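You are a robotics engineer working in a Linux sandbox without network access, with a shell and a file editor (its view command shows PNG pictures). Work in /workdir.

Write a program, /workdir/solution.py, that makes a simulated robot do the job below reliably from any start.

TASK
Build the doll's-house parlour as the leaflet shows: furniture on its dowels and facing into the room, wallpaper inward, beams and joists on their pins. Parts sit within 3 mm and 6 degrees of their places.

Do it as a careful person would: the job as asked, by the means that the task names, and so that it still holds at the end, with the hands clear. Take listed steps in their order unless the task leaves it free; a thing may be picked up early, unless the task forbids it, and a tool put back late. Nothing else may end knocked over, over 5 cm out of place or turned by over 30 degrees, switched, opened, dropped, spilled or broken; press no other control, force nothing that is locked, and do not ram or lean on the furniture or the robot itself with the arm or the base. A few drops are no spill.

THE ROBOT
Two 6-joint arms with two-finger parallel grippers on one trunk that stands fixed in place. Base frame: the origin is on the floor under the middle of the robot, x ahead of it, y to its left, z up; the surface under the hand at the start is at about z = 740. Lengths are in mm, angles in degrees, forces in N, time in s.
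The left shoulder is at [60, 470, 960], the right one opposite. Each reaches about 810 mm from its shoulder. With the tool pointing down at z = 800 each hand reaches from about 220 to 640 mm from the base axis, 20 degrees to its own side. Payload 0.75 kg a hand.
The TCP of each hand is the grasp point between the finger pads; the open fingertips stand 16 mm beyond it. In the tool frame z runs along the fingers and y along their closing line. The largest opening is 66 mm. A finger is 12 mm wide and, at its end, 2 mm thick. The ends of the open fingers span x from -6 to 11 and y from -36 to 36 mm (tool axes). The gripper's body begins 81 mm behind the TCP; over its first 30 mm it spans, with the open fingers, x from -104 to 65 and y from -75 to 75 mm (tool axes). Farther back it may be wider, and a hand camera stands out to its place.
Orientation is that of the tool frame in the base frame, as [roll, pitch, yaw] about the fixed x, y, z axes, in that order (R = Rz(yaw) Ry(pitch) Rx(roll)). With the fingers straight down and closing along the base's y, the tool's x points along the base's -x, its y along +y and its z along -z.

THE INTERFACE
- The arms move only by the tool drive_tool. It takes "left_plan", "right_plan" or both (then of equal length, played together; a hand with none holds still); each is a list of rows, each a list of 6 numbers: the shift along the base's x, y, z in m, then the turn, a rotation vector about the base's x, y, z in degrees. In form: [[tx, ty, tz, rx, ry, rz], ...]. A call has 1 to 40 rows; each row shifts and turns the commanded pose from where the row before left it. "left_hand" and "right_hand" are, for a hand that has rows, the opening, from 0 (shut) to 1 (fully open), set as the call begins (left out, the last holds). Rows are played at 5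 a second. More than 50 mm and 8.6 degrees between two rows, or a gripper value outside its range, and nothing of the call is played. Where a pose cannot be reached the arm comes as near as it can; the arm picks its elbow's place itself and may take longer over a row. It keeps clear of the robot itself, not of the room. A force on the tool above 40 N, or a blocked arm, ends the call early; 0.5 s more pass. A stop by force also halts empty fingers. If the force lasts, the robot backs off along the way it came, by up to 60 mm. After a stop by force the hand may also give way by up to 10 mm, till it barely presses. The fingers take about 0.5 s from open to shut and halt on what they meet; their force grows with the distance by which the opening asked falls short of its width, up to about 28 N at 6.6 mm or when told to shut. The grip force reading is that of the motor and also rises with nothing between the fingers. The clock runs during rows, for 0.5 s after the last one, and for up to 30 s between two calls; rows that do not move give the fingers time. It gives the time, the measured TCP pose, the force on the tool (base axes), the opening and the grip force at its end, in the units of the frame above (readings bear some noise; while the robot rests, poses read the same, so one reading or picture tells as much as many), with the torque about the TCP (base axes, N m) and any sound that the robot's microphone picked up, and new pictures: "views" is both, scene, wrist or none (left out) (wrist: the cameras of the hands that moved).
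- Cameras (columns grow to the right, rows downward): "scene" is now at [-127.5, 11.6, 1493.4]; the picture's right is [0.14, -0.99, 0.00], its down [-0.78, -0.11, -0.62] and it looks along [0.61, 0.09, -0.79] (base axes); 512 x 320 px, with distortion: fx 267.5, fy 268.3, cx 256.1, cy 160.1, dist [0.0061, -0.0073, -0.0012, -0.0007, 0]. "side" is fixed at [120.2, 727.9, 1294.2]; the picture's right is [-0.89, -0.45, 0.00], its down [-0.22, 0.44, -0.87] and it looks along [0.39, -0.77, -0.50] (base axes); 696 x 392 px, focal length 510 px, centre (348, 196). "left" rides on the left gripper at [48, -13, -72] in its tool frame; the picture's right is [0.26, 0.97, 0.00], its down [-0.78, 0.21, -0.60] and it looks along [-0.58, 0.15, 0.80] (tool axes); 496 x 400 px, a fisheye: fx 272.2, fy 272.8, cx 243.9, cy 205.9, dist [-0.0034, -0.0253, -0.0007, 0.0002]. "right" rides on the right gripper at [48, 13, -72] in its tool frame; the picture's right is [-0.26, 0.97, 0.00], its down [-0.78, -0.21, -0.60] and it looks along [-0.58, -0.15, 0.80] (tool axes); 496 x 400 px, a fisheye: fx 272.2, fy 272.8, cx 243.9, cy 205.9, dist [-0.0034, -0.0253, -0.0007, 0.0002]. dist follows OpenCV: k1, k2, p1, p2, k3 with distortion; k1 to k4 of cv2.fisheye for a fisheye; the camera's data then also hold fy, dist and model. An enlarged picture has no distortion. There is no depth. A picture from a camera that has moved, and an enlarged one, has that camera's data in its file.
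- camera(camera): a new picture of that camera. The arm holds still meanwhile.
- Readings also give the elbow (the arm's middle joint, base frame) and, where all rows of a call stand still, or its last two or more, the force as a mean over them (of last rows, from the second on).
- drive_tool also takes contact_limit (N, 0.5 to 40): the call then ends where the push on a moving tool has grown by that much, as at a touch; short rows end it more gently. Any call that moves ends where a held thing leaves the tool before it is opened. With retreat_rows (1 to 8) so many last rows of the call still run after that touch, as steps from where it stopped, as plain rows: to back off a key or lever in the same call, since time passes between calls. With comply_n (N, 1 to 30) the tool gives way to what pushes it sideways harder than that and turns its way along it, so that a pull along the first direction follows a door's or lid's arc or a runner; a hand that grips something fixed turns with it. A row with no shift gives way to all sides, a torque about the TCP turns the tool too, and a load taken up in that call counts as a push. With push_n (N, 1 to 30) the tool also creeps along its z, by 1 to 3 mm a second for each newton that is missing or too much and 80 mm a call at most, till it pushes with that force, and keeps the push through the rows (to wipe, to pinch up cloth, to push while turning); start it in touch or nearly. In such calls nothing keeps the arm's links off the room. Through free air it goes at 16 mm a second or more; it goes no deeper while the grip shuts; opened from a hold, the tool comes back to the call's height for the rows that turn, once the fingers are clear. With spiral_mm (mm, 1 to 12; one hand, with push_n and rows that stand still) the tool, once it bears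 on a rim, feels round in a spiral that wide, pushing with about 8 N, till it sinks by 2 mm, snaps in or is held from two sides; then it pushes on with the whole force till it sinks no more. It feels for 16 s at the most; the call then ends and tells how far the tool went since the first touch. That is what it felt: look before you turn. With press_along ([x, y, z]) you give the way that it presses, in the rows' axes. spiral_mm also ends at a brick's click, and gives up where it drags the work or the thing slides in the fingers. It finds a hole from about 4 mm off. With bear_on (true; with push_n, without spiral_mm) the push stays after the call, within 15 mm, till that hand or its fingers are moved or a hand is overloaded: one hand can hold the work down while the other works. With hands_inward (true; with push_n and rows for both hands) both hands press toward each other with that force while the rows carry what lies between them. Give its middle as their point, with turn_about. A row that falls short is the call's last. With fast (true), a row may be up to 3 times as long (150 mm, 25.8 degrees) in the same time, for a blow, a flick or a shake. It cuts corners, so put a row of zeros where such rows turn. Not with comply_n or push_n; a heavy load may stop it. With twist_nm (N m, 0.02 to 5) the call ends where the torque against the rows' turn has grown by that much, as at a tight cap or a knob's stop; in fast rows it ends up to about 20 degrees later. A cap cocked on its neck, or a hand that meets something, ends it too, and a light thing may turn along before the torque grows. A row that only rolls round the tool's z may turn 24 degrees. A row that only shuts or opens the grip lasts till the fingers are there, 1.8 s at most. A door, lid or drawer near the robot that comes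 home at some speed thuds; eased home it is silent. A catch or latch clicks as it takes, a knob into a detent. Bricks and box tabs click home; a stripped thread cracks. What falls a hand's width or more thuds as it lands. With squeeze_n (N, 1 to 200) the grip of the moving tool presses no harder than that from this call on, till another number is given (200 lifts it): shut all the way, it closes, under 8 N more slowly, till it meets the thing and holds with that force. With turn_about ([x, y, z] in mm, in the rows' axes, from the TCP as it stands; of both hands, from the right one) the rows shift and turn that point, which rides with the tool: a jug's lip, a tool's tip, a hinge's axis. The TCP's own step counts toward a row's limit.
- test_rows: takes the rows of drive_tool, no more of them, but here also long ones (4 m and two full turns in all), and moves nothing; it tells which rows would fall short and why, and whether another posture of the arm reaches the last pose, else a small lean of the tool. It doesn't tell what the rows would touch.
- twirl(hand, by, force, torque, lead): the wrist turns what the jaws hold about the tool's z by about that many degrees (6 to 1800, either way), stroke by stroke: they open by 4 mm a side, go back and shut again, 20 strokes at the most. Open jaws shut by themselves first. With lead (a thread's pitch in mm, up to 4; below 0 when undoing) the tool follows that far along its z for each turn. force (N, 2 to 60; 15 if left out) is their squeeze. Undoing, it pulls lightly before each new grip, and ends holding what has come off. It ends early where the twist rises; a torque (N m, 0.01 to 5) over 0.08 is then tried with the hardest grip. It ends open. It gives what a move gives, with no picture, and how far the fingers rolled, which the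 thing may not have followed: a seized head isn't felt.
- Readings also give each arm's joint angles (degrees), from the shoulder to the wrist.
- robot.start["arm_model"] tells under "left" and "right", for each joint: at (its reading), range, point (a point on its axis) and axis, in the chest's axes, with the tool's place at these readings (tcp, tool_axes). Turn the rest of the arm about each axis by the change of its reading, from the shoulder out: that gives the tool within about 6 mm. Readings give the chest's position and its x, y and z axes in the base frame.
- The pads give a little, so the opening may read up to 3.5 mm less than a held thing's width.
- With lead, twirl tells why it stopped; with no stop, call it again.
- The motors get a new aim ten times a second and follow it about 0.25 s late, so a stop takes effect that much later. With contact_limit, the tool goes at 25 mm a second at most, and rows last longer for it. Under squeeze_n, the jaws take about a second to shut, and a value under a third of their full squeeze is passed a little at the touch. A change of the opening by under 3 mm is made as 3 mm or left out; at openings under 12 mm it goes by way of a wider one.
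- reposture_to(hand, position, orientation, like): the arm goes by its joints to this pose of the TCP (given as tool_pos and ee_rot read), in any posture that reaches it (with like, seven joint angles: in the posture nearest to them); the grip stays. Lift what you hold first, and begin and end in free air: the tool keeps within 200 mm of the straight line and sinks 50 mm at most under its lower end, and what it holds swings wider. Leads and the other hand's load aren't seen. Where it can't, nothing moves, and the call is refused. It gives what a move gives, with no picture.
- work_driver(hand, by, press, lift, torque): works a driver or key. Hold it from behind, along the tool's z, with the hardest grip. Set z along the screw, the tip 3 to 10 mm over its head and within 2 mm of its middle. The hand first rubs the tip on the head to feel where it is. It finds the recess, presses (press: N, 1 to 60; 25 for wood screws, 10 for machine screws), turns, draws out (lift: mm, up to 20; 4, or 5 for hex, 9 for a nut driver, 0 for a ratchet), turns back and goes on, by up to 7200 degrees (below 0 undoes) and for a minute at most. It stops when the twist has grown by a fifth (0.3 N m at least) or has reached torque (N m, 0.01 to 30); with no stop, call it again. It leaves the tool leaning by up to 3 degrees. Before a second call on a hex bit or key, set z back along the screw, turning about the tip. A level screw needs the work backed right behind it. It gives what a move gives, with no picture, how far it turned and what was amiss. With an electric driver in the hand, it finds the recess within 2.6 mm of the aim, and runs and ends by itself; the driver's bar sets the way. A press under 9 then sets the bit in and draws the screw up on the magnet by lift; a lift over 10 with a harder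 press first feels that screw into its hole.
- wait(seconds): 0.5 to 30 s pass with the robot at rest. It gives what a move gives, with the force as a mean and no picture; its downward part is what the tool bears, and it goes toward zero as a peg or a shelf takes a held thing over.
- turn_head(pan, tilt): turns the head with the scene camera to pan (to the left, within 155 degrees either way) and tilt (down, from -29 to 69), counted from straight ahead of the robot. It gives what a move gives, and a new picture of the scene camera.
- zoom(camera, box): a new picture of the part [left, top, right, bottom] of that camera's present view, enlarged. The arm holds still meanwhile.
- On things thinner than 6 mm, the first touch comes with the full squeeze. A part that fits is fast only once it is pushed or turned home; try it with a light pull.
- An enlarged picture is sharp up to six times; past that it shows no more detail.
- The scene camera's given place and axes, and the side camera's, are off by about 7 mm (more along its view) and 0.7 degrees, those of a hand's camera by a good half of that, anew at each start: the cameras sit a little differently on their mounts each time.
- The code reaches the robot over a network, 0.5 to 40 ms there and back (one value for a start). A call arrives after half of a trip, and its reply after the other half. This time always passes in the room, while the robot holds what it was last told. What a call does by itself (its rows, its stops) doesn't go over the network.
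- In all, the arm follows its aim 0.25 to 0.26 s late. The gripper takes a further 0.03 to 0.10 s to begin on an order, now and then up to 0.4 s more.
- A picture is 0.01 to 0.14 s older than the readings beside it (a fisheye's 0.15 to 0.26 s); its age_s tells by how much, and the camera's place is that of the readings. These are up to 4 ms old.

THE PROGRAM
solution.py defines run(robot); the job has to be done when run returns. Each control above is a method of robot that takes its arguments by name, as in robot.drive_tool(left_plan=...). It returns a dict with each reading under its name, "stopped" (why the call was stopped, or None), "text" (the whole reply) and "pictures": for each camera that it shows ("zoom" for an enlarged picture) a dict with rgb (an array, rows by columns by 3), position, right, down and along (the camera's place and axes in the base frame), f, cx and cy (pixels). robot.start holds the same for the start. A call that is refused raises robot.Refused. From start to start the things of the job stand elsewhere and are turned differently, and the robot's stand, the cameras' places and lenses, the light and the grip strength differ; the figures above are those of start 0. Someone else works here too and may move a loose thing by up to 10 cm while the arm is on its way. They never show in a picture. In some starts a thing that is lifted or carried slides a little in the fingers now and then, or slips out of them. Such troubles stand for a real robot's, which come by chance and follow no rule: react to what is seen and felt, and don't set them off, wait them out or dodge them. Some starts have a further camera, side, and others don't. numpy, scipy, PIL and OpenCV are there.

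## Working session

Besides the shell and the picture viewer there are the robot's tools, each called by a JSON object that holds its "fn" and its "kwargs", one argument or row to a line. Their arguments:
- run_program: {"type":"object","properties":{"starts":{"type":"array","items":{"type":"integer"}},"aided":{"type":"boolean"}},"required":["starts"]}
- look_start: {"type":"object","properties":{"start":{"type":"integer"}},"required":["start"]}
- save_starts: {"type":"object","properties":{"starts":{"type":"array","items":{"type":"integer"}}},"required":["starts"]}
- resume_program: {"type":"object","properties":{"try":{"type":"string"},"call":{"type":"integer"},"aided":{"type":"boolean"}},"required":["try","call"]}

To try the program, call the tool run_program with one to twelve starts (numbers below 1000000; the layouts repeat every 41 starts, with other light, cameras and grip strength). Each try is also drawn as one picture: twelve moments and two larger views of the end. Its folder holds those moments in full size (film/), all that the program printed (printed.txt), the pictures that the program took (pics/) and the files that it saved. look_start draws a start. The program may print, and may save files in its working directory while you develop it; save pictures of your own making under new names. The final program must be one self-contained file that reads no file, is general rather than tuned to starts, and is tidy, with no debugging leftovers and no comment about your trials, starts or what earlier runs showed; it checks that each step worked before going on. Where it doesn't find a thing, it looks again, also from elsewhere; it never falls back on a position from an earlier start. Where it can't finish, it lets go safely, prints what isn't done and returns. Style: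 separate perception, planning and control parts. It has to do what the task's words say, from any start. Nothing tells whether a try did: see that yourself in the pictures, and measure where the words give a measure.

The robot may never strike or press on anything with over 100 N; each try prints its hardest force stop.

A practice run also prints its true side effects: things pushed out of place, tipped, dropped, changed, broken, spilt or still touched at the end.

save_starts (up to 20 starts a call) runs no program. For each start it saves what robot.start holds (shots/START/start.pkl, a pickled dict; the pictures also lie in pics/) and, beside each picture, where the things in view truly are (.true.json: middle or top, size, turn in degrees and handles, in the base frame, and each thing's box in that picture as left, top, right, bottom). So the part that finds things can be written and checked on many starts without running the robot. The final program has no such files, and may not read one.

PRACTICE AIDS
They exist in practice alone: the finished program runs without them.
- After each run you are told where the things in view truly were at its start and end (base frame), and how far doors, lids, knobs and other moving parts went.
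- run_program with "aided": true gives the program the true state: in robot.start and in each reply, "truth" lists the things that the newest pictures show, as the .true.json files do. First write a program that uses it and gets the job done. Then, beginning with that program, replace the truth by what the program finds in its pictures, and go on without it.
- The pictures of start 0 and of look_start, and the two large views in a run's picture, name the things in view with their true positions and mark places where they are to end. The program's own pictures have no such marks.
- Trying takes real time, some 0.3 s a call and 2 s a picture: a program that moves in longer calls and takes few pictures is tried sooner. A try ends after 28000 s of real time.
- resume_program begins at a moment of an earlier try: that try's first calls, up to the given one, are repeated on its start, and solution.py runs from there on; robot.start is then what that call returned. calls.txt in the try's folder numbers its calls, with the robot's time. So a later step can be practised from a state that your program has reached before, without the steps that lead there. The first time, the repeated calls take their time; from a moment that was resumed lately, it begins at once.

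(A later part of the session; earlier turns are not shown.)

```bash
cd /workdir; wc -l src/*.py dev/*.py; cat build.sh; cat dev/spy.py dev/state.py dev/rec.py dev/x6.py
```

```text
   182 src/00_head.py
   176 src/10_models.py
   110 src/15_arm.py
   345 src/20_vision.py
    79 src/22_reckon.py
    96 src/23_world.py
    34 src/24_kit.py
   188 src/25_search.py
   106 src/26_eyes.py
   135 src/27_finder.py
   135 src/30_paths.py
   152 src/31_grasps.py
   374 src/33_plans.py
   145 src/40_hand.py
   103 src/42_moves.py
   283 src/44_job.py
   200 src/46_build.py
    19 dev/a1.py
    21 dev/a2.py
    11 dev/a3.py
    38 dev/a4.py
    10 dev/a5.py
    18 dev/a6.py
    18 dev/b1.py
    18 dev/b2.py
    13 dev/b3.py
    19 dev/b4.py
    14 dev/b5.py
    30 dev/b6.py
    22 dev/b7.py
    26 dev/b8.py
    56 dev/ba.py
    70 dev/base.py
    41 dev/bench.py
    17 dev/bv.py
    18 dev/c1.py
    11 dev/c2.py
    12 dev/chk.py
     9 dev/d1.py
    32 dev/e2.py
    32 dev/e3.py
    35 dev/e4.py
    26 dev/e5.py
    26 dev/e6.py
   200 dev/e7.py
   106 dev/e8.py
     6 dev/ed.py
    17 dev/f1.py
    13 dev/f2.py
    25 dev/f3.py
    49 dev/f4.py
    10 dev/g1.py
     8 dev/g2.py
    34 dev/gt.py
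    15 dev/lf.py
    15 dev/lf2.py
    37 dev/lib.py
    25 dev/m1.py
    23 dev/m2.py
    13 dev/m3.py
    24 dev/m4.py
    22 dev/m5.py
    34 dev/m6.py
    13 dev/m7.py
    12 dev/m8.py
    14 dev/mont.py
    24 dev/p1.py
    18 dev/plot.py
   136 dev/pm.py
    21 dev/r1.py
    39 dev/rec.py
    25 dev/rl.py
     7 dev/s0.py
    25 dev/s1.py
    12 dev/s2.py
    20 dev/s3.py
    10 dev/s4.py
    13 dev/s5.py
    11 dev/s6.py
    10 dev/s7.py
     9 dev/s8.py
    83 dev/spy.py
    22 dev/state.py
    26 dev/sv.py
    15 dev/t.py
    19 dev/t2.py
     4 dev/t3.py
    13 dev/truth.py
    40 dev/util.py
    47 dev/x1.py
    18 dev/x2.py
    72 dev/x3.py
    23 dev/x4.py
    15 dev/x5.py
    11 dev/x6.py
    24 dev/x7.py
  5032 total
#!/bin/sh
# build.sh [dev files]: concatenate the sources (and dev add-ons) into solution.py
cd /workdir; cat src/*.py "$@" > solution.py

# ---------------- development aids ----------------
import sys,pickle,time,os,traceback
np.set_printoptions(precision=2,suppress=True,linewidth=190)
OVERLAYS=os.path.exists('/workdir/dev/overlays')
_log=open('log.txt','w');_S={'n':0,'t':0,'calls':0};os.makedirs('ov',exist_ok=True)
def log(*a): print(*a,file=_log,flush=True)
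KINDS={'fireplace':'fireplace','dresser':'dresser','clock':'clock','armchair':'armchair','table':'table','post':'post','long wall':'long wall','door':'door wall','window':'window wall','beam':'beam','joist':'joist'}
def _draw(view,outs):
    im=(255*(view.rgb[...,::-1].clip(0,255)/255)**.6).astype(np.uint8);im=cv2.resize(im,None,fx=1.5,fy=1.5,interpolation=cv2.INTER_CUBIC)
    for o in outs:
        if not len(o): continue
        o.search(4);pl,su=o.match(np.zeros(len(o)),0.8)
        for q,s in zip(o.pixels,su): cv2.circle(im,tuple(np.rint(((q+.5)*1.5-.5)*4).astype(int)),3,(0,255,0) if s>0.08 else (0,0,255),-1,cv2.LINE_AA,2)
    return im
def _safe(f,*a,**k):
    try: return f(*a,**k)
    except Exception: log('SPYERR',traceback.format_exc()[-300:])
def _wrap(cls,name,after=None,before=None):
    f=getattr(cls,name)
    def g(*a,**k):
        st=_safe(before,*a,**k) if before else None
        r=f(*a,**k)
        if after: _safe(after,r,st,*a,**k)
        return r
    setattr(cls,name,g)
def _call(r,st,s,control,**k):
    _S['t']=r.get('time',_S['t']);_S['calls']+=1;_S['last']=r
    x=[l for l in r['text'].split('\n') if not any(l.startswith(p) for p in('time','left_','right_','left joints','right joints','chest','head pan'))]
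    if control=='drive_tool' and any('pic' not in l for l in x): log('   TEXT',[l for l in x if 'pic' not in l])
_wrap(Link,'call',_call)
def _fh(r,st,s,h,*a,**k):
    d=gap(st,s.world.tool(h));sd=np.sqrt(np.diag(r.doubt))
    if np.abs(d[:3]).max()>1.2 or sd[:3].max()>.45: log('    look',h.name[0],d,'sd',sd)
_wrap(Eyes,'from_hand',_fh,lambda s,h,*a,**k:s.world.tool(h))
def _ms(f,st,s,part,views,guesses):
    _S['n']+=1;n=_S['n']
    log('   fit#%d'%n,part.name,'held' if part.holder else 'free','d',gap(st,part.pose).round(1),f and ('sh %.2f b%.0f'%(f.share,f.backing),np.round(f.counts).astype(int).tolist()),'at',part.pose[:3,3].round(1),'lean %.1f yaw %.1f'%(lean_of(part.pose),yaw_of(part.pose)),globals().get('tdesc',lambda p:'')(part))
    if not OVERLAYS: return
    ims=[_draw(v,[s.eyes._outline(v,part)]) for v in views];H=max(i.shape[0] for i in ims)
    cv2.imwrite('ov/%03d.jpg'%n,np.hstack([np.pad(i,((0,H-i.shape[0]),(0,0),(0,0))) for i in ims]),[1,88])
_wrap(Finder,'_fit_best',_ms,lambda s,part,*a,**k:part.pose)
_wrap(Mover,'travel',lambda r,st,s,h,T,*a,**k:log('  travel',h.name[0],'err',gap(T,s.world.tool(h)),'q',h.q.round(),'t %.0f c%d'%(_S['t'],_S['calls'])))
_wrap(Mover,'glide',lambda r,st,s,h,*T,**k:log('  glide',h.name[0],'by',gap(st,T[-1])[:3].round(1),'err',gap(T[-1],s.world.tool(h)),'F',h.force,'op',h.opening),lambda s,h,*a,**k:s.world.tool(h))
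_wrap(Handler,'_close_on',lambda r,st,s,p,h:log(' closed',h.hand.name,round(h.width,1),h.hand.opening,'c%d'%_S['calls']))
def gdesc(h,P=np.eye(4)):
    T=P@h.grasp;z=T[:3,2];return '%s w%.0f at%s tilt%.0f az%.0f'%(h.hand.name[0],h.width,apply(h.grasp,PAD).round().astype(int),np.degrees(np.arccos(-z[2])),np.degrees(np.arctan2(z[1],z[0])))+(' skew%d'%h.skew if h.skew else '')
_wrap(Planner,'plan',lambda r,st,s,p,pl:log(' plan',p.name,r and '%.1f %s %s'%(r.cost,[gdesc(h,p.pose if k==0 else pl.pose) for k,h in enumerate(r.holds)],'' if r.place is pl else 'PARK %s'%r.place.pose[:3,3]),'%.1fs'%(time.time()-st)),lambda *a:time.time())
_wrap(Handler,'fit',lambda r,st,s,p,pl:log(' FITTED',p.name,(p.pose[:3,3]-pl.pose[:3,3]),'lean %.1f'%lean_of(p.pose),'t %.0f c%d'%(_S['t'],_S['calls'])),lambda s,p,pl:(dump(),log(' fit',p.name,pl.pose[:3,3],'c%d'%_S['calls'])))
_wrap(Handler,'_engage',lambda r,st,s,p,L:log(' ENGAGE',p.name,r,gap(L.seat,p.pose),'e%d s%d l%d'%(L.early,L.skew,L.lean),'c%d'%_S['calls']))
_wrap(Handler,'_lower',lambda r,st,s,p,L:log(' LOWER',p.name,r,gap(L.seat,p.pose),'c%d'%_S['calls']))
_wrap(Mover,'circle',lambda r,st,s,p,at,rad:log('  CIRCLE',rad,'from',st,'to',gap(at,p.pose)[:3]),lambda s,p,at,rad:gap(at,p.pose)[:3])
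_wrap(Finder,'gone',lambda r,st,s,ps,v:r and log('  GONE',[(p.name,p.middle.round()) for p in r]))
_wrap(Finder,'search',lambda r,st,s,k,v:log(' SEARCH',k,r and (r.middle.round(1),'lean %.0f yaw %.0f'%(lean_of(r.pose),yaw_of(r.pose))),'c%d'%_S['calls']))
_wrap(Builder,'_fill',None,lambda s,pl,step:(dump(),log('PART',pl.kind,'c%d'%_S['calls'],'cpu %.0f wall %.0f'%(time.process_time(),time.time()-_T0))))
_wrap(Handler,'inspect',lambda r,st,s,p:log(' INSPECT',p.name,r.__dict__,p.pose[:3,3],'c%d'%_S['calls']))
_wrap(Builder,'_recover',None,lambda s:(dump(),log('RECOVER','c%d'%_S['calls'])))
_T0=time.time();_print=print
def print(*a,**k):
    _print(*a,**k)
    if 'file' not in k: _print('PRINT',*a,file=_log,flush=True)
    if 'file' not in k and sys.exc_info()[0] not in (None,Trouble): log(traceback.format_exc())
def truth_parts(truth):
    w=min((t for t in truth if 'post' in t['name']),key=lambda t:t['centre'][1]);O=np.array([w['centre'][0]+145,w['centre'][1]-194,750.]);out=[]
    for t in truth:
        k=next(v for n,v in KINDS.items() if n in t['name']);R=turn(t['yaw']*Z)
        out.append(Part(k,pose(np.array(t['centre'])-O-R@SHAPES[k].middle,R),STANDING+spread_of(0,(0,2*('wall' in k),0))))
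    return out

def dump():
    os.makedirs('st',exist_ok=True);pickle.dump(pack(_S['B'],_S['steps']),open('st/%d.pkl'%_S['calls'],'wb'))
def resumed(link,steps):
    if 'arm_model' in link.robot.start and link.robot.start.get('time',1)==0: return None
    run_,call=open('/workdir/dev/resume.txt').read().split();_S['calls']=int(call)
    return unpack(pickle.load(open('/workdir/runs/%s/st/%s.pkl'%(run_,call),'rb')),link,steps)
_ot=Mover.open_to
def _ot2(hand,opening,*a,**k):
    r=_ot(hand,opening,*a,**k);log('  open',hand.name[0],round(opening,1),'->',hand.opening,'grip',r[hand.name+'_gripper_force'],'F',hand.force);return r
Mover.open_to=staticmethod(_ot2)
def _w(r,st,s,p,*a,**k):
    d=gap(pose(apply(st,apply(inverse(st),PAD)),st[:3,:3]),pose(apply(p.grip,apply(inverse(st),PAD)),p.grip[:3,:3]))
    if np.linalg.norm(d[:3])>2.5 or np.linalg.norm(d[3:])>4: log('  SLIDE',p.name,'tool axes',d,'down',s.world.tool(p.holder)[2,:3]*-1,'c%d'%_S['calls'])
_wrap(Handler,'watch',_w,lambda s,p,*a,**k:p.grip)

# ---------------- dump and restore of the program's state ----------------
def pack(B,steps):
    w=B.world;places=[p for s in steps for p in s];vd=lambda v:{k:x for k,x in v.__dict__.items() if k not in('masks',)}
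    return dict(reck=w.reckoning.__dict__,hands=[{k:x for k,x in h.__dict__.items() if k!='link'} for h in w.hands],
      parts=[{**{k:x for k,x in p.__dict__.items() if k not in('shape','holder','place','hold')},'hold':p.hold and {**p.hold.__dict__,'hand':None},'holder':p.holder and p.holder.name,'place':places.index(p.place) if p.place else None} for p in w.parts],
      head=vd(B.eyes.head_view),mounts=[B.eyes.mounts.get(h) for h in w.hands],lenses=[vd(B.eyes.lenses[h]) if h in B.eyes.lenses else None for h in w.hands])
def unpack(d,link,steps):
    def mk(cls,x): o=cls.__new__(cls);o.__dict__.update(x);return o
    hands=[mk(Hand,{**h,'link':link}) for h in d['hands']];w=World(d['reck']['first_kit'],hands);w.reckoning.__dict__.update(d['reck'])
    places=[p for s in steps for p in s]
    for x in d['parts']:
        p=Part(x['name'],x['pose'],x['doubt']);p.__dict__.update(x);p.holder=next((h for h in hands if h.name==x['holder']),None)
        p.hold=x['hold'] and mk(Hold,{**x['hold'],'hand':p.holder})
        p.place=None if x['place'] is None else places[x['place']]
        if p.place: p.place.part=p
        w.parts.append(p)
    e=Eyes(link,w,mk(View,{**d['head'],'masks':[]}))
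    for h,m,l in zip(hands,d['mounts'],d['lenses']):
        if l: e.mounts[h],e.lenses[h]=m,mk(View,{**l,'masks':[]})
    if link: link.listeners+=[h.read for h in hands]+[w.refresh]
    return Builder(w,e)

# ---------------- records for offline tuning (with the truth, when aided) ----------------
os.makedirs('rec',exist_ok=True);_S['truth']={};_S['rec']=0;_S['learn']=[]
def _kind(t): return next((v for n,v in KINDS.items() if n in t['name']),None)
def _tr(r,st,s,control,**k):
    for t in r.get('truth') or []:
        if 'O' not in _S: break
        _S['truth'].setdefault(_S['calls'],[]).append(t)
    if 'O' not in _S and r.get('truth'):
        if os.path.exists('/workdir/dev/origin.txt') and _S['calls']>12: _S['O']=np.loadtxt('/workdir/dev/origin.txt')
        c=[t for t in r['truth'] if 'clock' in t['name']]
        if c and _S['calls']<12: _S['O']=np.array([round((c[0]['centre'][0]+92)/10)*10,round((c[0]['centre'][1]+352)/10)*10,750.]);log('ORIGIN',_S['O'])
_wrap(Link,'call',_tr)
def true_of(part):
    for c in range(_S['calls'],_S['calls']-3,-1):
        ts=[t for t in _S['truth'].get(c,[]) if _kind(t)==part.name]
        if ts:
            t=min(ts,key=lambda t:np.linalg.norm(t['centre']-_S['O']-part.middle))
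            if np.linalg.norm(t['centre']-_S['O']-part.middle)<45 or c==_S['calls']-2: return dict(centre=t['centre']-_S['O'],yaw=t['yaw'],tilt=t['tilt'],age=_S['calls']-c)
def tdesc(part):
    t=true_of(part)
    return '' if t is None else 'ERR %s tilt %.0f/%d yaw %.0f/%d'%((part.middle-t['centre']).round(1),lean_of(part.pose),t['tilt'],yaw_of(part.pose),t['yaw'])
_MASKS={id(s):('f',k) for k,s in FINGER_MASKS.items()}|{id(s):('p',k) for k,s in PALM_MASKS.items()}|{id(s):('l',k) for k,s in LINK_MASKS.items()}
def _vd(v): return {**v.__dict__,'rgb':v.rgb.astype(np.uint8),'masks':[(_MASKS[id(m.shape)],m.pose) for m in v.masks]}
def _snap(part,views):
    d=pack(_S['B'],_S['steps']);d['head']={**d['head'],'rgb':None};d['lenses']=[l and {**l,'rgb':None} for l in d['lenses']]
    return pickle.dumps(dict(state=d,index=_S['B'].world.parts.index(part),views=[_vd(v) for v in views],call=_S['calls']))
def _save(st,part,**k):
    _S['rec']+=1;d=pickle.loads(st);d.update(k,after=part.pose,truth=true_of(part));pickle.dump(d,open('rec/%03d.pkl'%_S['rec'],'wb'));return _S['rec']
def _loc(r,st,s,p,views,doubt,rivals=(),flips=False):
    t=true_of(p);bad=t is not None and t['age']<2 and (np.linalg.norm(p.middle-t['centre'])>2.5 or abs(lean_of(p.pose)-t['tilt'])>3.5)
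    if bad or not r.clear: log('   rec%d'%_save(st,p,what='locate',doubt=doubt,rivals=rivals,flips=flips),p.name,'BAD'*int(bad),'' if r.clear else 'ABSENT' if r.absent else 'faint')
_wrap(Finder,'locate',_loc,lambda s,p,views,*a,**k:_snap(p,views))
def _gn(r,st,s,ps,views):
    for p in r: log('   rec%d'%_save(_snap(p,views),p,what='gone'),p.name,'GONE',tdesc(p))
_wrap(Finder,'gone',_gn)
def _ln(s,miss,heading,travel):
    _S['learn'].append((s.side,s.q.copy(),miss.copy(),heading.copy(),travel,s.slack[:,1].copy(),_S['calls']));pickle.dump(_S['learn'],open('learn.pkl','wb'))
_wrap(Hand,'_learn',None,_ln)

def run(robot):
    steps=_S['steps']=leaflet_steps();B=None
    try:
        B=_S['B']=resumed(Link(robot),steps)
        if B is None: B=_S['B']=set_up(robot);B.prepare()
        B.build(steps)
    except Trouble as t: print('Stopped:',t)
    except Exception: log(traceback.format_exc());print('CRASH',traceback.format_exc()[-150:])
    if B: dump();B.withdraw()
    print([p.kind for s in steps for p in s if not p.part],'c%d cpu %.0f wall %.0f'%(_S['calls'],time.process_time(),time.time()-_T0))
```

```bash
cd /workdir; cat src/00_head.py src/10_models.py src/15_arm.py
```

```text
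"""Build the doll's-house parlour with two arms.

The file has four parts: geometry and models, perception, planning and control.
Lengths are in mm and angles in degrees; a pose is a 4 x 4 matrix.
"""
import contextlib
import copy
import itertools

import cv2
import numpy as np
from scipy.ndimage import gaussian_filter1d, maximum_filter1d
from scipy.spatial import ConvexHull
from scipy.spatial.transform import Rotation

# ======================================================================================
# Geometry
# ======================================================================================

X, Y, Z = np.eye(3)


def unit(v):
    v = np.asarray(v, float)
    return v / np.maximum(np.linalg.norm(v, axis=-1, keepdims=True), 1e-12)


def turn(vector):
    """Rotation matrix of a rotation vector in degrees."""
    return cv2.Rodrigues(np.radians(np.asarray(vector, float)))[0]


def turn_vector(matrix):
    return Rotation.from_matrix(matrix[:3, :3]).as_rotvec(degrees=True)


def pose(position=(0, 0, 0), rotation=None):
    T = np.eye(4)
    T[:3, 3] = position
    if rotation is not None:
        T[:3, :3] = rotation
    return T


def upright(x, y, z, yaw):
    return pose((x, y, z), turn(yaw * Z))


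def inverse(T):
    return pose(-T[:3, :3].T @ T[:3, 3], T[:3, :3].T)


def apply(T, points):
    return np.asarray(points, float) @ T[:3, :3].T + T[:3, 3]


def shifted(T, by):
    return pose(T[:3, 3] + by, T[:3, :3])


def motion(twist, pivot):
    """The rigid motion that turns by twist[3:] about pivot and shifts by twist[:3]."""
    R = turn(twist[3:])
    return pose(pivot + twist[:3] - R @ pivot, R)


def twist_of(M, pivot):
    return np.r_[apply(M, pivot) - pivot, turn_vector(M)]


def gap(A, B):
    """Shift and turn, in the outer frame, that lead from pose A to pose B."""
    return np.r_[B[:3, 3] - A[:3, 3], turn_vector(B[:3, :3] @ A[:3, :3].T)]


def blend(A, B, share):
    step = gap(A, B) * share
    return pose(A[:3, 3] + step[:3], turn(step[3:]) @ A[:3, :3])


def yaw_of(T):
    return np.degrees(np.arctan2(T[1, 0], T[0, 0]))


def lean_of(T):
    return np.degrees(np.arccos(np.clip(T[2, 2], -1, 1)))


def slab(z, xs, ys):
    return [(x, y, z) for x in xs for y in ys]


def brick(xs, ys, zs):
    return slab(zs[0], xs, ys) + slab(zs[1], xs, ys)


class Solid:
    """A convex piece of one colour. Trust says how well its edges match the real thing."""

    def __init__(self, points, colour, trust=1.0):
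        self.points, self.colour, self.trust = np.asarray(points, float), colour, trust


def box(xs, ys, zs, colour, trust=1.0):
    return Solid(list(itertools.product(xs, ys, zs)), colour, trust)


def lathe(x, y, profile, colour, trust=1.0, sides=12):
    """A round piece about an upright axis; profile lists (radius, height)."""
    a = np.arange(sides) * 2 * np.pi / sides
    grow = 2 / (1 + np.cos(np.pi / sides))
    return Solid([(x + grow * r * np.cos(t), y + grow * r * np.sin(t), z)
                  for r, z in profile for t in a], colour, trust)


def moved(solid, T):
    return Solid(apply(T, solid.points), solid.colour, solid.trust)


class Shape:
    """Convex solids and printed lines, laid out for ray casting, edge sampling and clearance tests."""

    def __init__(self, solids, lines=()):
        self.solids, self.lines = solids, np.array(lines, float).reshape(-1, 2, 3)
        self.points = np.vstack([s.points for s in solids])
        planes, owner, edges, volumes, first = [], [], [], [], 0
        for index, solid in enumerate(solids):
            hull = ConvexHull(solid.points)
            alike = np.abs(hull.equations[:, None] - hull.equations).max(-1) < 1e-5
            kept, face = np.unique(alike.argmax(1), return_inverse=True)
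            for a, neighbours in enumerate(hull.neighbors):
                for k, b in enumerate(neighbours):
                    if face[a] < face[b]:
                        ends = np.delete(hull.simplices[a], k) + first
                        edges.append((*ends, face[a] + len(owner), face[b] + len(owner)))
            planes.append(hull.equations[kept])
            volumes.append(hull.volume)
            owner += [index] * len(kept)
            first += len(solid.points)
        self.planes, self.owner, self.edges = np.vstack(planes), np.array(owner), np.array(edges)
        normals = self.planes[:, :3]
        self.creased = (normals[self.edges[:, 2]] * normals[self.edges[:, 3]]).sum(1) < 0.6
        self.colours = np.array([solids[i].colour for i in owner], float)
        self.trust = np.array([solids[i].trust for i in owner])
        self.low, self.high = self.points.min(0), self.points.max(0)
        self.middle = (self.low + self.high) / 2
        self.centre = np.average([s.points.mean(0) for s in solids], axis=0, weights=volumes)
        self.radius = np.linalg.norm(self.points - self.middle, axis=1).max()
        spans = [np.c_[s.points.min(0), s.points.max(0)] for s in solids]
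        self.blocks = np.array([brick(*span) for span in spans if np.ptp(span, axis=1).min() > 0.6], float)

    def cast(self, origin, rays):
        """For rays from one origin: one over the distance to the first hit (0: none), and its face."""
        height = self.planes[:, :3] @ origin + self.planes[:, 3]
        height[np.abs(height) < 1e-6] = 1e-6
        outside = np.bincount(self.owner, height > 0) > 0
        front = np.flatnonzero(height > 0)
        back = np.flatnonzero((height < 0) & outside[self.owner])
        if not len(front):
            return np.zeros(len(rays)), np.zeros(len(rays), int)
        slopes = (-self.planes[:, :3] / height[:, None]).astype(np.float32)
        rays = rays.T.astype(np.float32)
        entries = slopes[front] @ rays
        starts = np.flatnonzero(np.diff(self.owner[front], prepend=-1))
        enter = np.minimum.reduceat(entries, starts)
        leave = np.maximum.reduceat(slopes[back] @ rays,
                                    np.flatnonzero(np.diff(self.owner[back], prepend=-1)))
        enter[(enter <= leave) | (enter < 0)] = 0
        solid = np.flatnonzero(outside)[enter.argmax(0)]
        entries[self.owner[front][:, None] != solid] = np.inf
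        return enter.max(0), front[entries.argmin(0)]


class Body:
    """A shape at a pose."""

    def __init__(self, name, shape, at=None):
        self.name, self.shape, self.pose = name, shape, np.eye(4) if at is None else at

    @property
    def middle(self):
        return apply(self.pose, self.shape.middle)


# ======================================================================================
# Models. The kit frame has its origin under the middle of the parlour floor, on the mat,
# with x to the back of the room and y to its left. A part's own frame has x along its
# long side and its front towards -y, with the origin in the middle of its foot.
# ======================================================================================

GREEN, BENCH, PINE, OAK, DARK = (98, 128, 108), (180, 160, 106), (164, 138, 88), (202, 165, 90), (78, 70, 58)
RUG, CREAM, BLACK, DOWEL, WALNUT = (164, 71, 63), (215, 208, 148), (18, 17, 14), (205, 188, 130), (98, 71, 46)
PALE, WHITE, BLUE, RUBBER = (210, 196, 135), (220, 232, 208), (58, 77, 108), (30, 29, 26)

FLOOR_TOP, BENCH_TOP = 18.0, -10.0
MAT_X, MAT_Y = (-190.0, 130.0), (-400.0, 400.0)
BENCH_X, BENCH_Y = (-240.0, 560.0), 645.0
SOCKETS = [(x, y) for x in (65, -65) for y in (100, -100)]
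POST_HEIGHT, BEAM_HEIGHT = 110.0, 9.5


def both(size):
    return np.array([-size, size], float)


def peg(x, y, z, radius, height, trust):
    return lathe(x, y, [(radius, z), (radius, z + height - 1.3), (radius - 0.9, z + height)], DOWEL, trust)


def patch(x, y, z, radius, colour):
    return lathe(x, y, [(radius, z), (radius, z + 0.05)], colour, 0.4)


def dial(x, y, z, radius, colour):
    return moved(patch(0, 0, 0, radius, colour), pose((x, y, z), turn(90 * X)))


def cushion(xs, ys, zs, bevel=1.5):
    spans = [(min(s), max(s)) for s in (xs, ys, zs)]
    points = [p for k in range(3) for p in itertools.product(
        *[(low, high) if j == k else (low + bevel, high - bevel) for j, (low, high) in enumerate(spans)])]
    return Solid(points, BLUE, 0.6)


def mat_shape():
    lines = [[(x, MAT_Y[0], 0), (x, MAT_Y[1], 0)] for x in 50 * np.arange(-3, 4) - 30.55]
    lines += [[(MAT_X[0], y, 0), (MAT_X[1], y, 0)] for y in 50 * np.arange(-7, 8) - 0.42]
    return Shape([box((-190, 129.2), both(399.85), (-0.05, 0), GREEN),
                  box((-189.99, 129.19), both(399.84), (BENCH_TOP, -0.02), (150, 110, 60)),
                  box(BENCH_X, both(BENCH_Y), (-40, BENCH_TOP), BENCH, 1e-9)], lines)


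DOWELS = [(52, 74), (52, 48), (52, 18), (52, -18), (53, -63), (-18, 32), (-8.84, -34.63), (-19.16, -49.37)]


def floor_shape():
    top = FLOOR_TOP - 0.15
    solids = [box(both(83.1), both(118), (0, top), DARK), box(both(83.11), both(94.75), (top - 0.01, top + 0.02), OAK),
              box((-59.9, 19.8), (-76, 68.5), (top, top + 0.04), CREAM, 0.3),
              box((-58, 17.9), (-74.1, 66.6), (top, top + 0.06), RUG)]
    solids += [box(x + both(5.2), y + both(5.2), (top, top + 0.03), BLACK, 0.5) for x, y in SOCKETS]
    solids += [peg(x, y, top, 2.45, 6.6, 0.5) for x, y in DOWELS]
    for side in (-1, 1):
        solids += [box(side * np.array([84.1, 92]), both(60), (0, 7.5), PINE),
                   box(both(50), side * np.array([119, 127]), (0, 7.5), PINE)]
    border = [(x, y, top + 0.06) for x, y in ((-49.6, -65.7), (9.5, -65.7), (9.5, 58.2), (-49.6, 58.2))]
    return Shape(solids, [(border[k], border[k - 1]) for k in range(4)])


def wall_rack_shape():
    solids = []
    for x, side in itertools.product((-45.1, 24.8, 94.8), (-1, 1)):
        xs = x + side * np.array([3, 9.9])
        solids.append(box(xs, 272 + both(55.8), (0, 5.3), PINE))
        solids += [box(xs, 272 + end + both(3.8), (5.3, 17.3), PINE) for end in (-50, 50)]
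    return Shape(solids)


FIXTURES = [Body("mat", mat_shape()), Body("floor", floor_shape()), Body("wall rack", wall_rack_shape()),
            Body("post rack", Shape([box(-145 + both(16), 272 + both(96), (0, 14), PINE)])),
            Body("rails", Shape([box((-45, 113.9), y + both(3.9), (0, 7.8), PINE) for y in (-330, -220.3)]))]


def fireplace_shape():
    return Shape([box(both(28), both(8.95), (0, 8.2), WHITE), box(both(28), both(8.95), (48.2, 51.8), WHITE),
                  box(both(26), (-4.9, 8.94), (38.2, 48.2), WHITE), box(both(16), (6.4, 8.93), (8.2, 38.2), (36, 36, 32))]
                 + [box((16 * s, 26 * s), (-4.9, 8.94), (8.2, 38.2), WHITE) for s in (-1, 1)])


def dresser_shape():
    return Shape([box(both(23), both(8.9), (0, 36.1), PALE), box(both(23), (-1.8, 8.9), (36.1, 76.2), PALE),
                  box(both(23), (-4.85, 8.9), (76.2, 78.9), PALE),
                  box(both(22.9), (-1.82, -1.8), (36.1, 76.2), (125, 115, 75), 0.3)]
                 + [dial(x, -1.82, z, 5, WHITE) for x in (-14.5, 0, 14.5) for z in (47.5, 66)])


def clock_shape():
    return Shape([box(both(10.9), both(7.8), (0, 7.8), WALNUT), box(both(9.9), both(6.6), (7.8, 22), WALNUT),
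                  box(both(7.4), (-5.2, 6.2), (22, 64.4), WALNUT), box(both(9.9), both(6.8), (64.4, 84.9), WALNUT),
                  dial(0, -6.8, 74.5, 7.6, WHITE)])


def armchair_shape():
    return Shape([box(both(16.85), both(15.85), (0, 9.2), WALNUT), cushion(both(11), (-15.75, 9.2), (7.7, 18.6)),
                  cushion(both(16.8), (9.2, 15.8), (7.7, 43.85))]
                 + [cushion((11 * s, 16.8 * s), (-15.75, 9.2), (7.7, 27.9)) for s in (-1, 1)])


def table_shape():
    return Shape([lathe(0, 0, [(13.65, 0), (13.65, 7.9)], WALNUT, sides=24), lathe(0, 0, [(5.6, 7.9), (5.6, 26)], WALNUT),
                  lathe(0, 0, [(20.95, 26), (20.95, 33)], (108, 80, 56), sides=24)])


def post_shape():
    corners = [box((2.8 * a, 8.75 * a), (2.8 * b, 8.75 * b), (0, POST_HEIGHT + 0.01), WALNUT) for a in (-1, 1) for b in (-1, 1)]
    return Shape(corners + [box(both(4.85), both(4.85), (0, POST_HEIGHT), (68, 48, 31), 0.3), peg(0, 0, POST_HEIGHT, 3, 11, 1),
                            box(both(4.8), both(4.8), (-11, 0), WALNUT)])


def wall_shape(half, paper, fittings):
    """A papered panel; fittings lists (half width, heights, how far proud, colour, trust)."""
    return Shape([box(both(half), both(2), (0, 107.6), PALE),
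                  box(both(half + 0.01), (-2.02, -2), (32.9, 107.61), paper),
                  box(both(half + 0.01), (-2.02, -2), (-0.01, 32.9), (205, 215, 190))]
                 + [box(both(w), (-2 - proud, -2), zs, colour, trust) for w, zs, proud, colour, trust in fittings])


def beam_shape():
    return Shape([box(both(108.8), both(9), (0, BEAM_HEIGHT), WALNUT)]
                 + [peg(x, 0, BEAM_HEIGHT, 2.35, 9.4, 0.6) for x in both(36)]
                 + [patch(x, 0, BEAM_HEIGHT, 3.6, (30, 24, 18)) for x in both(100)])


def joist_shape():
    return Shape([box(both(74), both(6.5), (0, 8.7), PALE)] + [patch(x, 0, 8.7, 2.95, (78, 66, 40)) for x in both(65)])


SHAPES = {
    "fireplace": fireplace_shape(), "dresser": dresser_shape(), "clock": clock_shape(),
    "armchair": armchair_shape(), "table": table_shape(), "post": post_shape(),
    "long wall": wall_shape(94.35, (232, 222, 128), [(17.8, (61.9, 87.6), 1.5, (200, 165, 65), 0.5),
                                                    (15.3, (64.4, 85.1), 1.52, (135, 175, 155), 0.4)]),
    "door wall": wall_shape(59.25, (215, 166, 152), [(18.8, (0.1, 82.5), 0.5, (102, 88, 62), 1)]),
    "window wall": wall_shape(59.25, (134, 177, 135), [(21.9, (34.2, 89.8), 1.5, WHITE, 1),
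                                                      (18.9, (37.7, 86.3), 1.52, (125, 170, 195), 0.4)]),
    "beam": beam_shape(), "joist": joist_shape()}

TURNS = {"table": 24, "post": 4, "beam": 2, "joist": 2}
SYMMETRIES = {kind: np.array([upright(0, 0, 0, 360 * k / TURNS.get(kind, 1)) for k in range(TURNS.get(kind, 1))])
              for kind in SHAPES}


class Book(dict):
    """A table whose entries are worked out when first asked for."""

    def __init__(self, make):
        super().__init__()
        self.make = make

    def __missing__(self, key):
        self[key] = self.make(key)
        return self[key]


def finger_shape(side, trust, grow=0.0):
    """One finger in the tool frame, with the hand shut."""
    wider = both(grow)
    tip = slab(16 + grow, wider + (-1.1, 8.9), wider + (-0.1, 1.4))
    knuckle = slab(-34, wider + (-18.7, 18.7), wider + (4.7, 23.4))
    root = (slab(-34.01, wider + (-19.7, 20.7), wider + (4.2, 25)) + slab(-46, wider + (-27, 30), wider + (4, 27))
            + slab(-56, wider + (-27, 30), wider + (4.5, 27)) + slab(-78, (-20, 20), wider + (5, 28)))
    return Shape([Solid(np.array(tip + knuckle) * (1, side, 1), RUBBER, trust),
                  Solid(np.array(root) * (1, side, 1), RUBBER, 0)])


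FINGERS = {side: finger_shape(side, 1) for side in (-1, 1)}
FINGER_MASKS = {side: finger_shape(side, 0, 1.2) for side in (-1, 1)}
FULL_OPENING = 66.0


# The arms. Joint angles q hold six values; all of these functions take stacks of them too.

SIDES = {"left": 1, "right": -1}
SHOULDER, HEAD = np.array([60.0, 470.0, 960.0]), np.array([-125.0, 0, 1490])
LINKS = np.array([(0, 0, 0), (59.5, 0, 300), (0, 0, 300), (0, 0, 0), (0, 0, 0), (0, 0, 199.8)])
UPPER_ARM, ELBOW_KINK = np.hypot(59.5, 300), np.degrees(np.arctan2(59.5, 300))
JOINT_LOW, JOINT_HIGH = np.array([-90, -60, 15, -172, 11, -172]), np.array([110, 70, 174, 172, 124, 172])


def spin(axis, angle):
    """Rotation matrices about the coordinate axis of that index."""
    angle = np.radians(angle)
    R = np.zeros(np.shape(angle) + (3, 3))
    a, b = (axis + 1) % 3, (axis + 2) % 3
    R[..., axis, axis] = 1
    R[..., a, a] = R[..., b, b] = np.cos(angle)
    R[..., b, a], R[..., a, b] = np.sin(angle), -np.sin(angle)
    return R


def link_poses(side, q):
    """Pose of each link at its far end, in the base frame; the last one is the tool's."""
    q = np.asarray(q, float)
    poses = np.tile(np.eye(4), q.shape + (1, 1))
    R, p = np.eye(3), SHOULDER * (1, side, 1)
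    for j, axis in enumerate((2, 1, 1, 2, 1, 2)):
        R = R @ spin(axis, q[..., j] * (-side if axis == 2 else 1))
        p = p + R @ LINKS[j]
        poses[..., j, :3, :3], poses[..., j, :3, 3] = R, p
    return poses


def forward(side, q):
    return link_poses(side, q)[..., 5, :, :]


def joint_axes(side, links):
    return np.array([-side * T[:3, 2] if j in (0, 3, 5) else T[:3, 1] for j, T in enumerate(links)])


def joint_motions(side, q, pivot):
    """The twist about pivot that one degree of each joint makes, as columns."""
    links = link_poses(side, q)
    axes, points = joint_axes(side, links), links[[0, 0, 1, 2, 3, 4], :3, 3]
    return np.c_[np.radians(np.cross(axes, pivot - points)), axes].T


def gravity_levers(side, q):
    """For each joint, the torque of a unit weight at unit distance along upper arm, forearm and hand."""
    links = link_poses(side, q)
    along = np.array([unit(links[1, :3, :3] @ LINKS[1]), links[2, :3, 2], links[5, :3, 2]])
    return joint_axes(side, links) @ np.cross(Z, along).T * (np.arange(6)[:, None] <= (1, 2, 4))


def backward(side, T):
    """Joint angles, with the elbow up, for tool poses; beyond reach the elbow comes out straight."""
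    wrist = T[..., :3, 3] - LINKS[5, 2] * T[..., :3, 2] - SHOULDER * (1, side, 1)
    heading = np.degrees(np.arctan2(wrist[..., 1], wrist[..., 0]))
    bend = np.arccos(np.clip(((wrist ** 2).sum(-1) - UPPER_ARM ** 2 - 300 ** 2) / (600 * UPPER_ARM), -1, 1))
    shoulder = np.degrees(np.arctan2(np.hypot(wrist[..., 0], wrist[..., 1]), wrist[..., 2])
                          - np.arctan2(300 * np.sin(bend), UPPER_ARM + 300 * np.cos(bend))) - ELBOW_KINK
    elbow = np.degrees(bend) + ELBOW_KINK
    M = np.swapaxes(spin(2, heading) @ spin(1, shoulder + elbow), -1, -2) @ T[..., :3, :3]
    hand = np.degrees([np.arctan2(M[..., 1, 2], M[..., 0, 2]), np.arccos(np.clip(M[..., 2, 2], -1, 1)),
                       np.arctan2(M[..., 2, 1], -M[..., 2, 0])])
    return np.stack([-side * heading, shoulder, elbow, -side * hand[0], hand[1], -side * hand[2]], -1)


def within_limits(q, margin=0.0):
    return ((q > JOINT_LOW + margin) & (q < JOINT_HIGH - margin)).all(-1)


# The middle of the pads, in the tool frame, and how much wider than a part the fingers open.
PAD, PLAY = np.array([3.0, 0, 6.5]), 14.0


def skewing(angle):
    """The turn of the tool by which the pads meet a thin part askew."""
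    return motion(np.r_[0, 0, 0, angle * X], PAD)


def hand_pieces(side, opening):
    """Corners of the convex pieces of a hand, in the tool frame; the two finger ends come first."""
    tip = slab(16, (-1.5, 9.5), (0, 2)) + slab(-34, (-19, 19), (3, 23.5))
    root = brick((-27, 30), (4, 28), (-34, -78))
    fingers = [(np.array(piece) + (0, opening / 2, 0)) * (1, s, 1) for piece in (tip, root) for s in (-1, 1)]
    return np.array(fingers + [brick((-22, 30), both(77), (-77, -108)), brick((-120, -22), both(25), (-84, -140)),
                               brick((30, 65), both(13) - 13 * side, (-69, -105)),
                               brick((-42, 32), both(32), (-108, -225))], float)


def hand_blocks(side, opening):
    """The same hand as boxes along the tool's axes, with its tapering fingers cut in slices."""
    pieces, cuts = hand_pieces(side, opening), (0, 0.12, 0.27, 0.48, 0.72, 1)
    return np.vstack([[np.vstack([p[:4] + share * (p[4:] - p[:4]) for share in ends])
                       for p in pieces[:2] for ends in zip(cuts, cuts[1:])], pieces[2:]])


FOREARM = np.array([brick(both(28), both(32), (25, -320))], float)
UPPER_LINK = np.array([slab(25, both(38), both(44)) + slab(-300, both(38) - 59.5, both(44))], float)


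def arm_mask(pieces):
    return Shape([Solid(corners, RUBBER, 0) for corners in pieces])


PALM_MASKS = {side: arm_mask(hand_pieces(side, 0)[4:]) for side in (-1, 1)}
LINK_MASKS = {1: arm_mask(UPPER_LINK), 2: arm_mask([*FOREARM, brick(both(46), both(48), (-215, -345))])}
```

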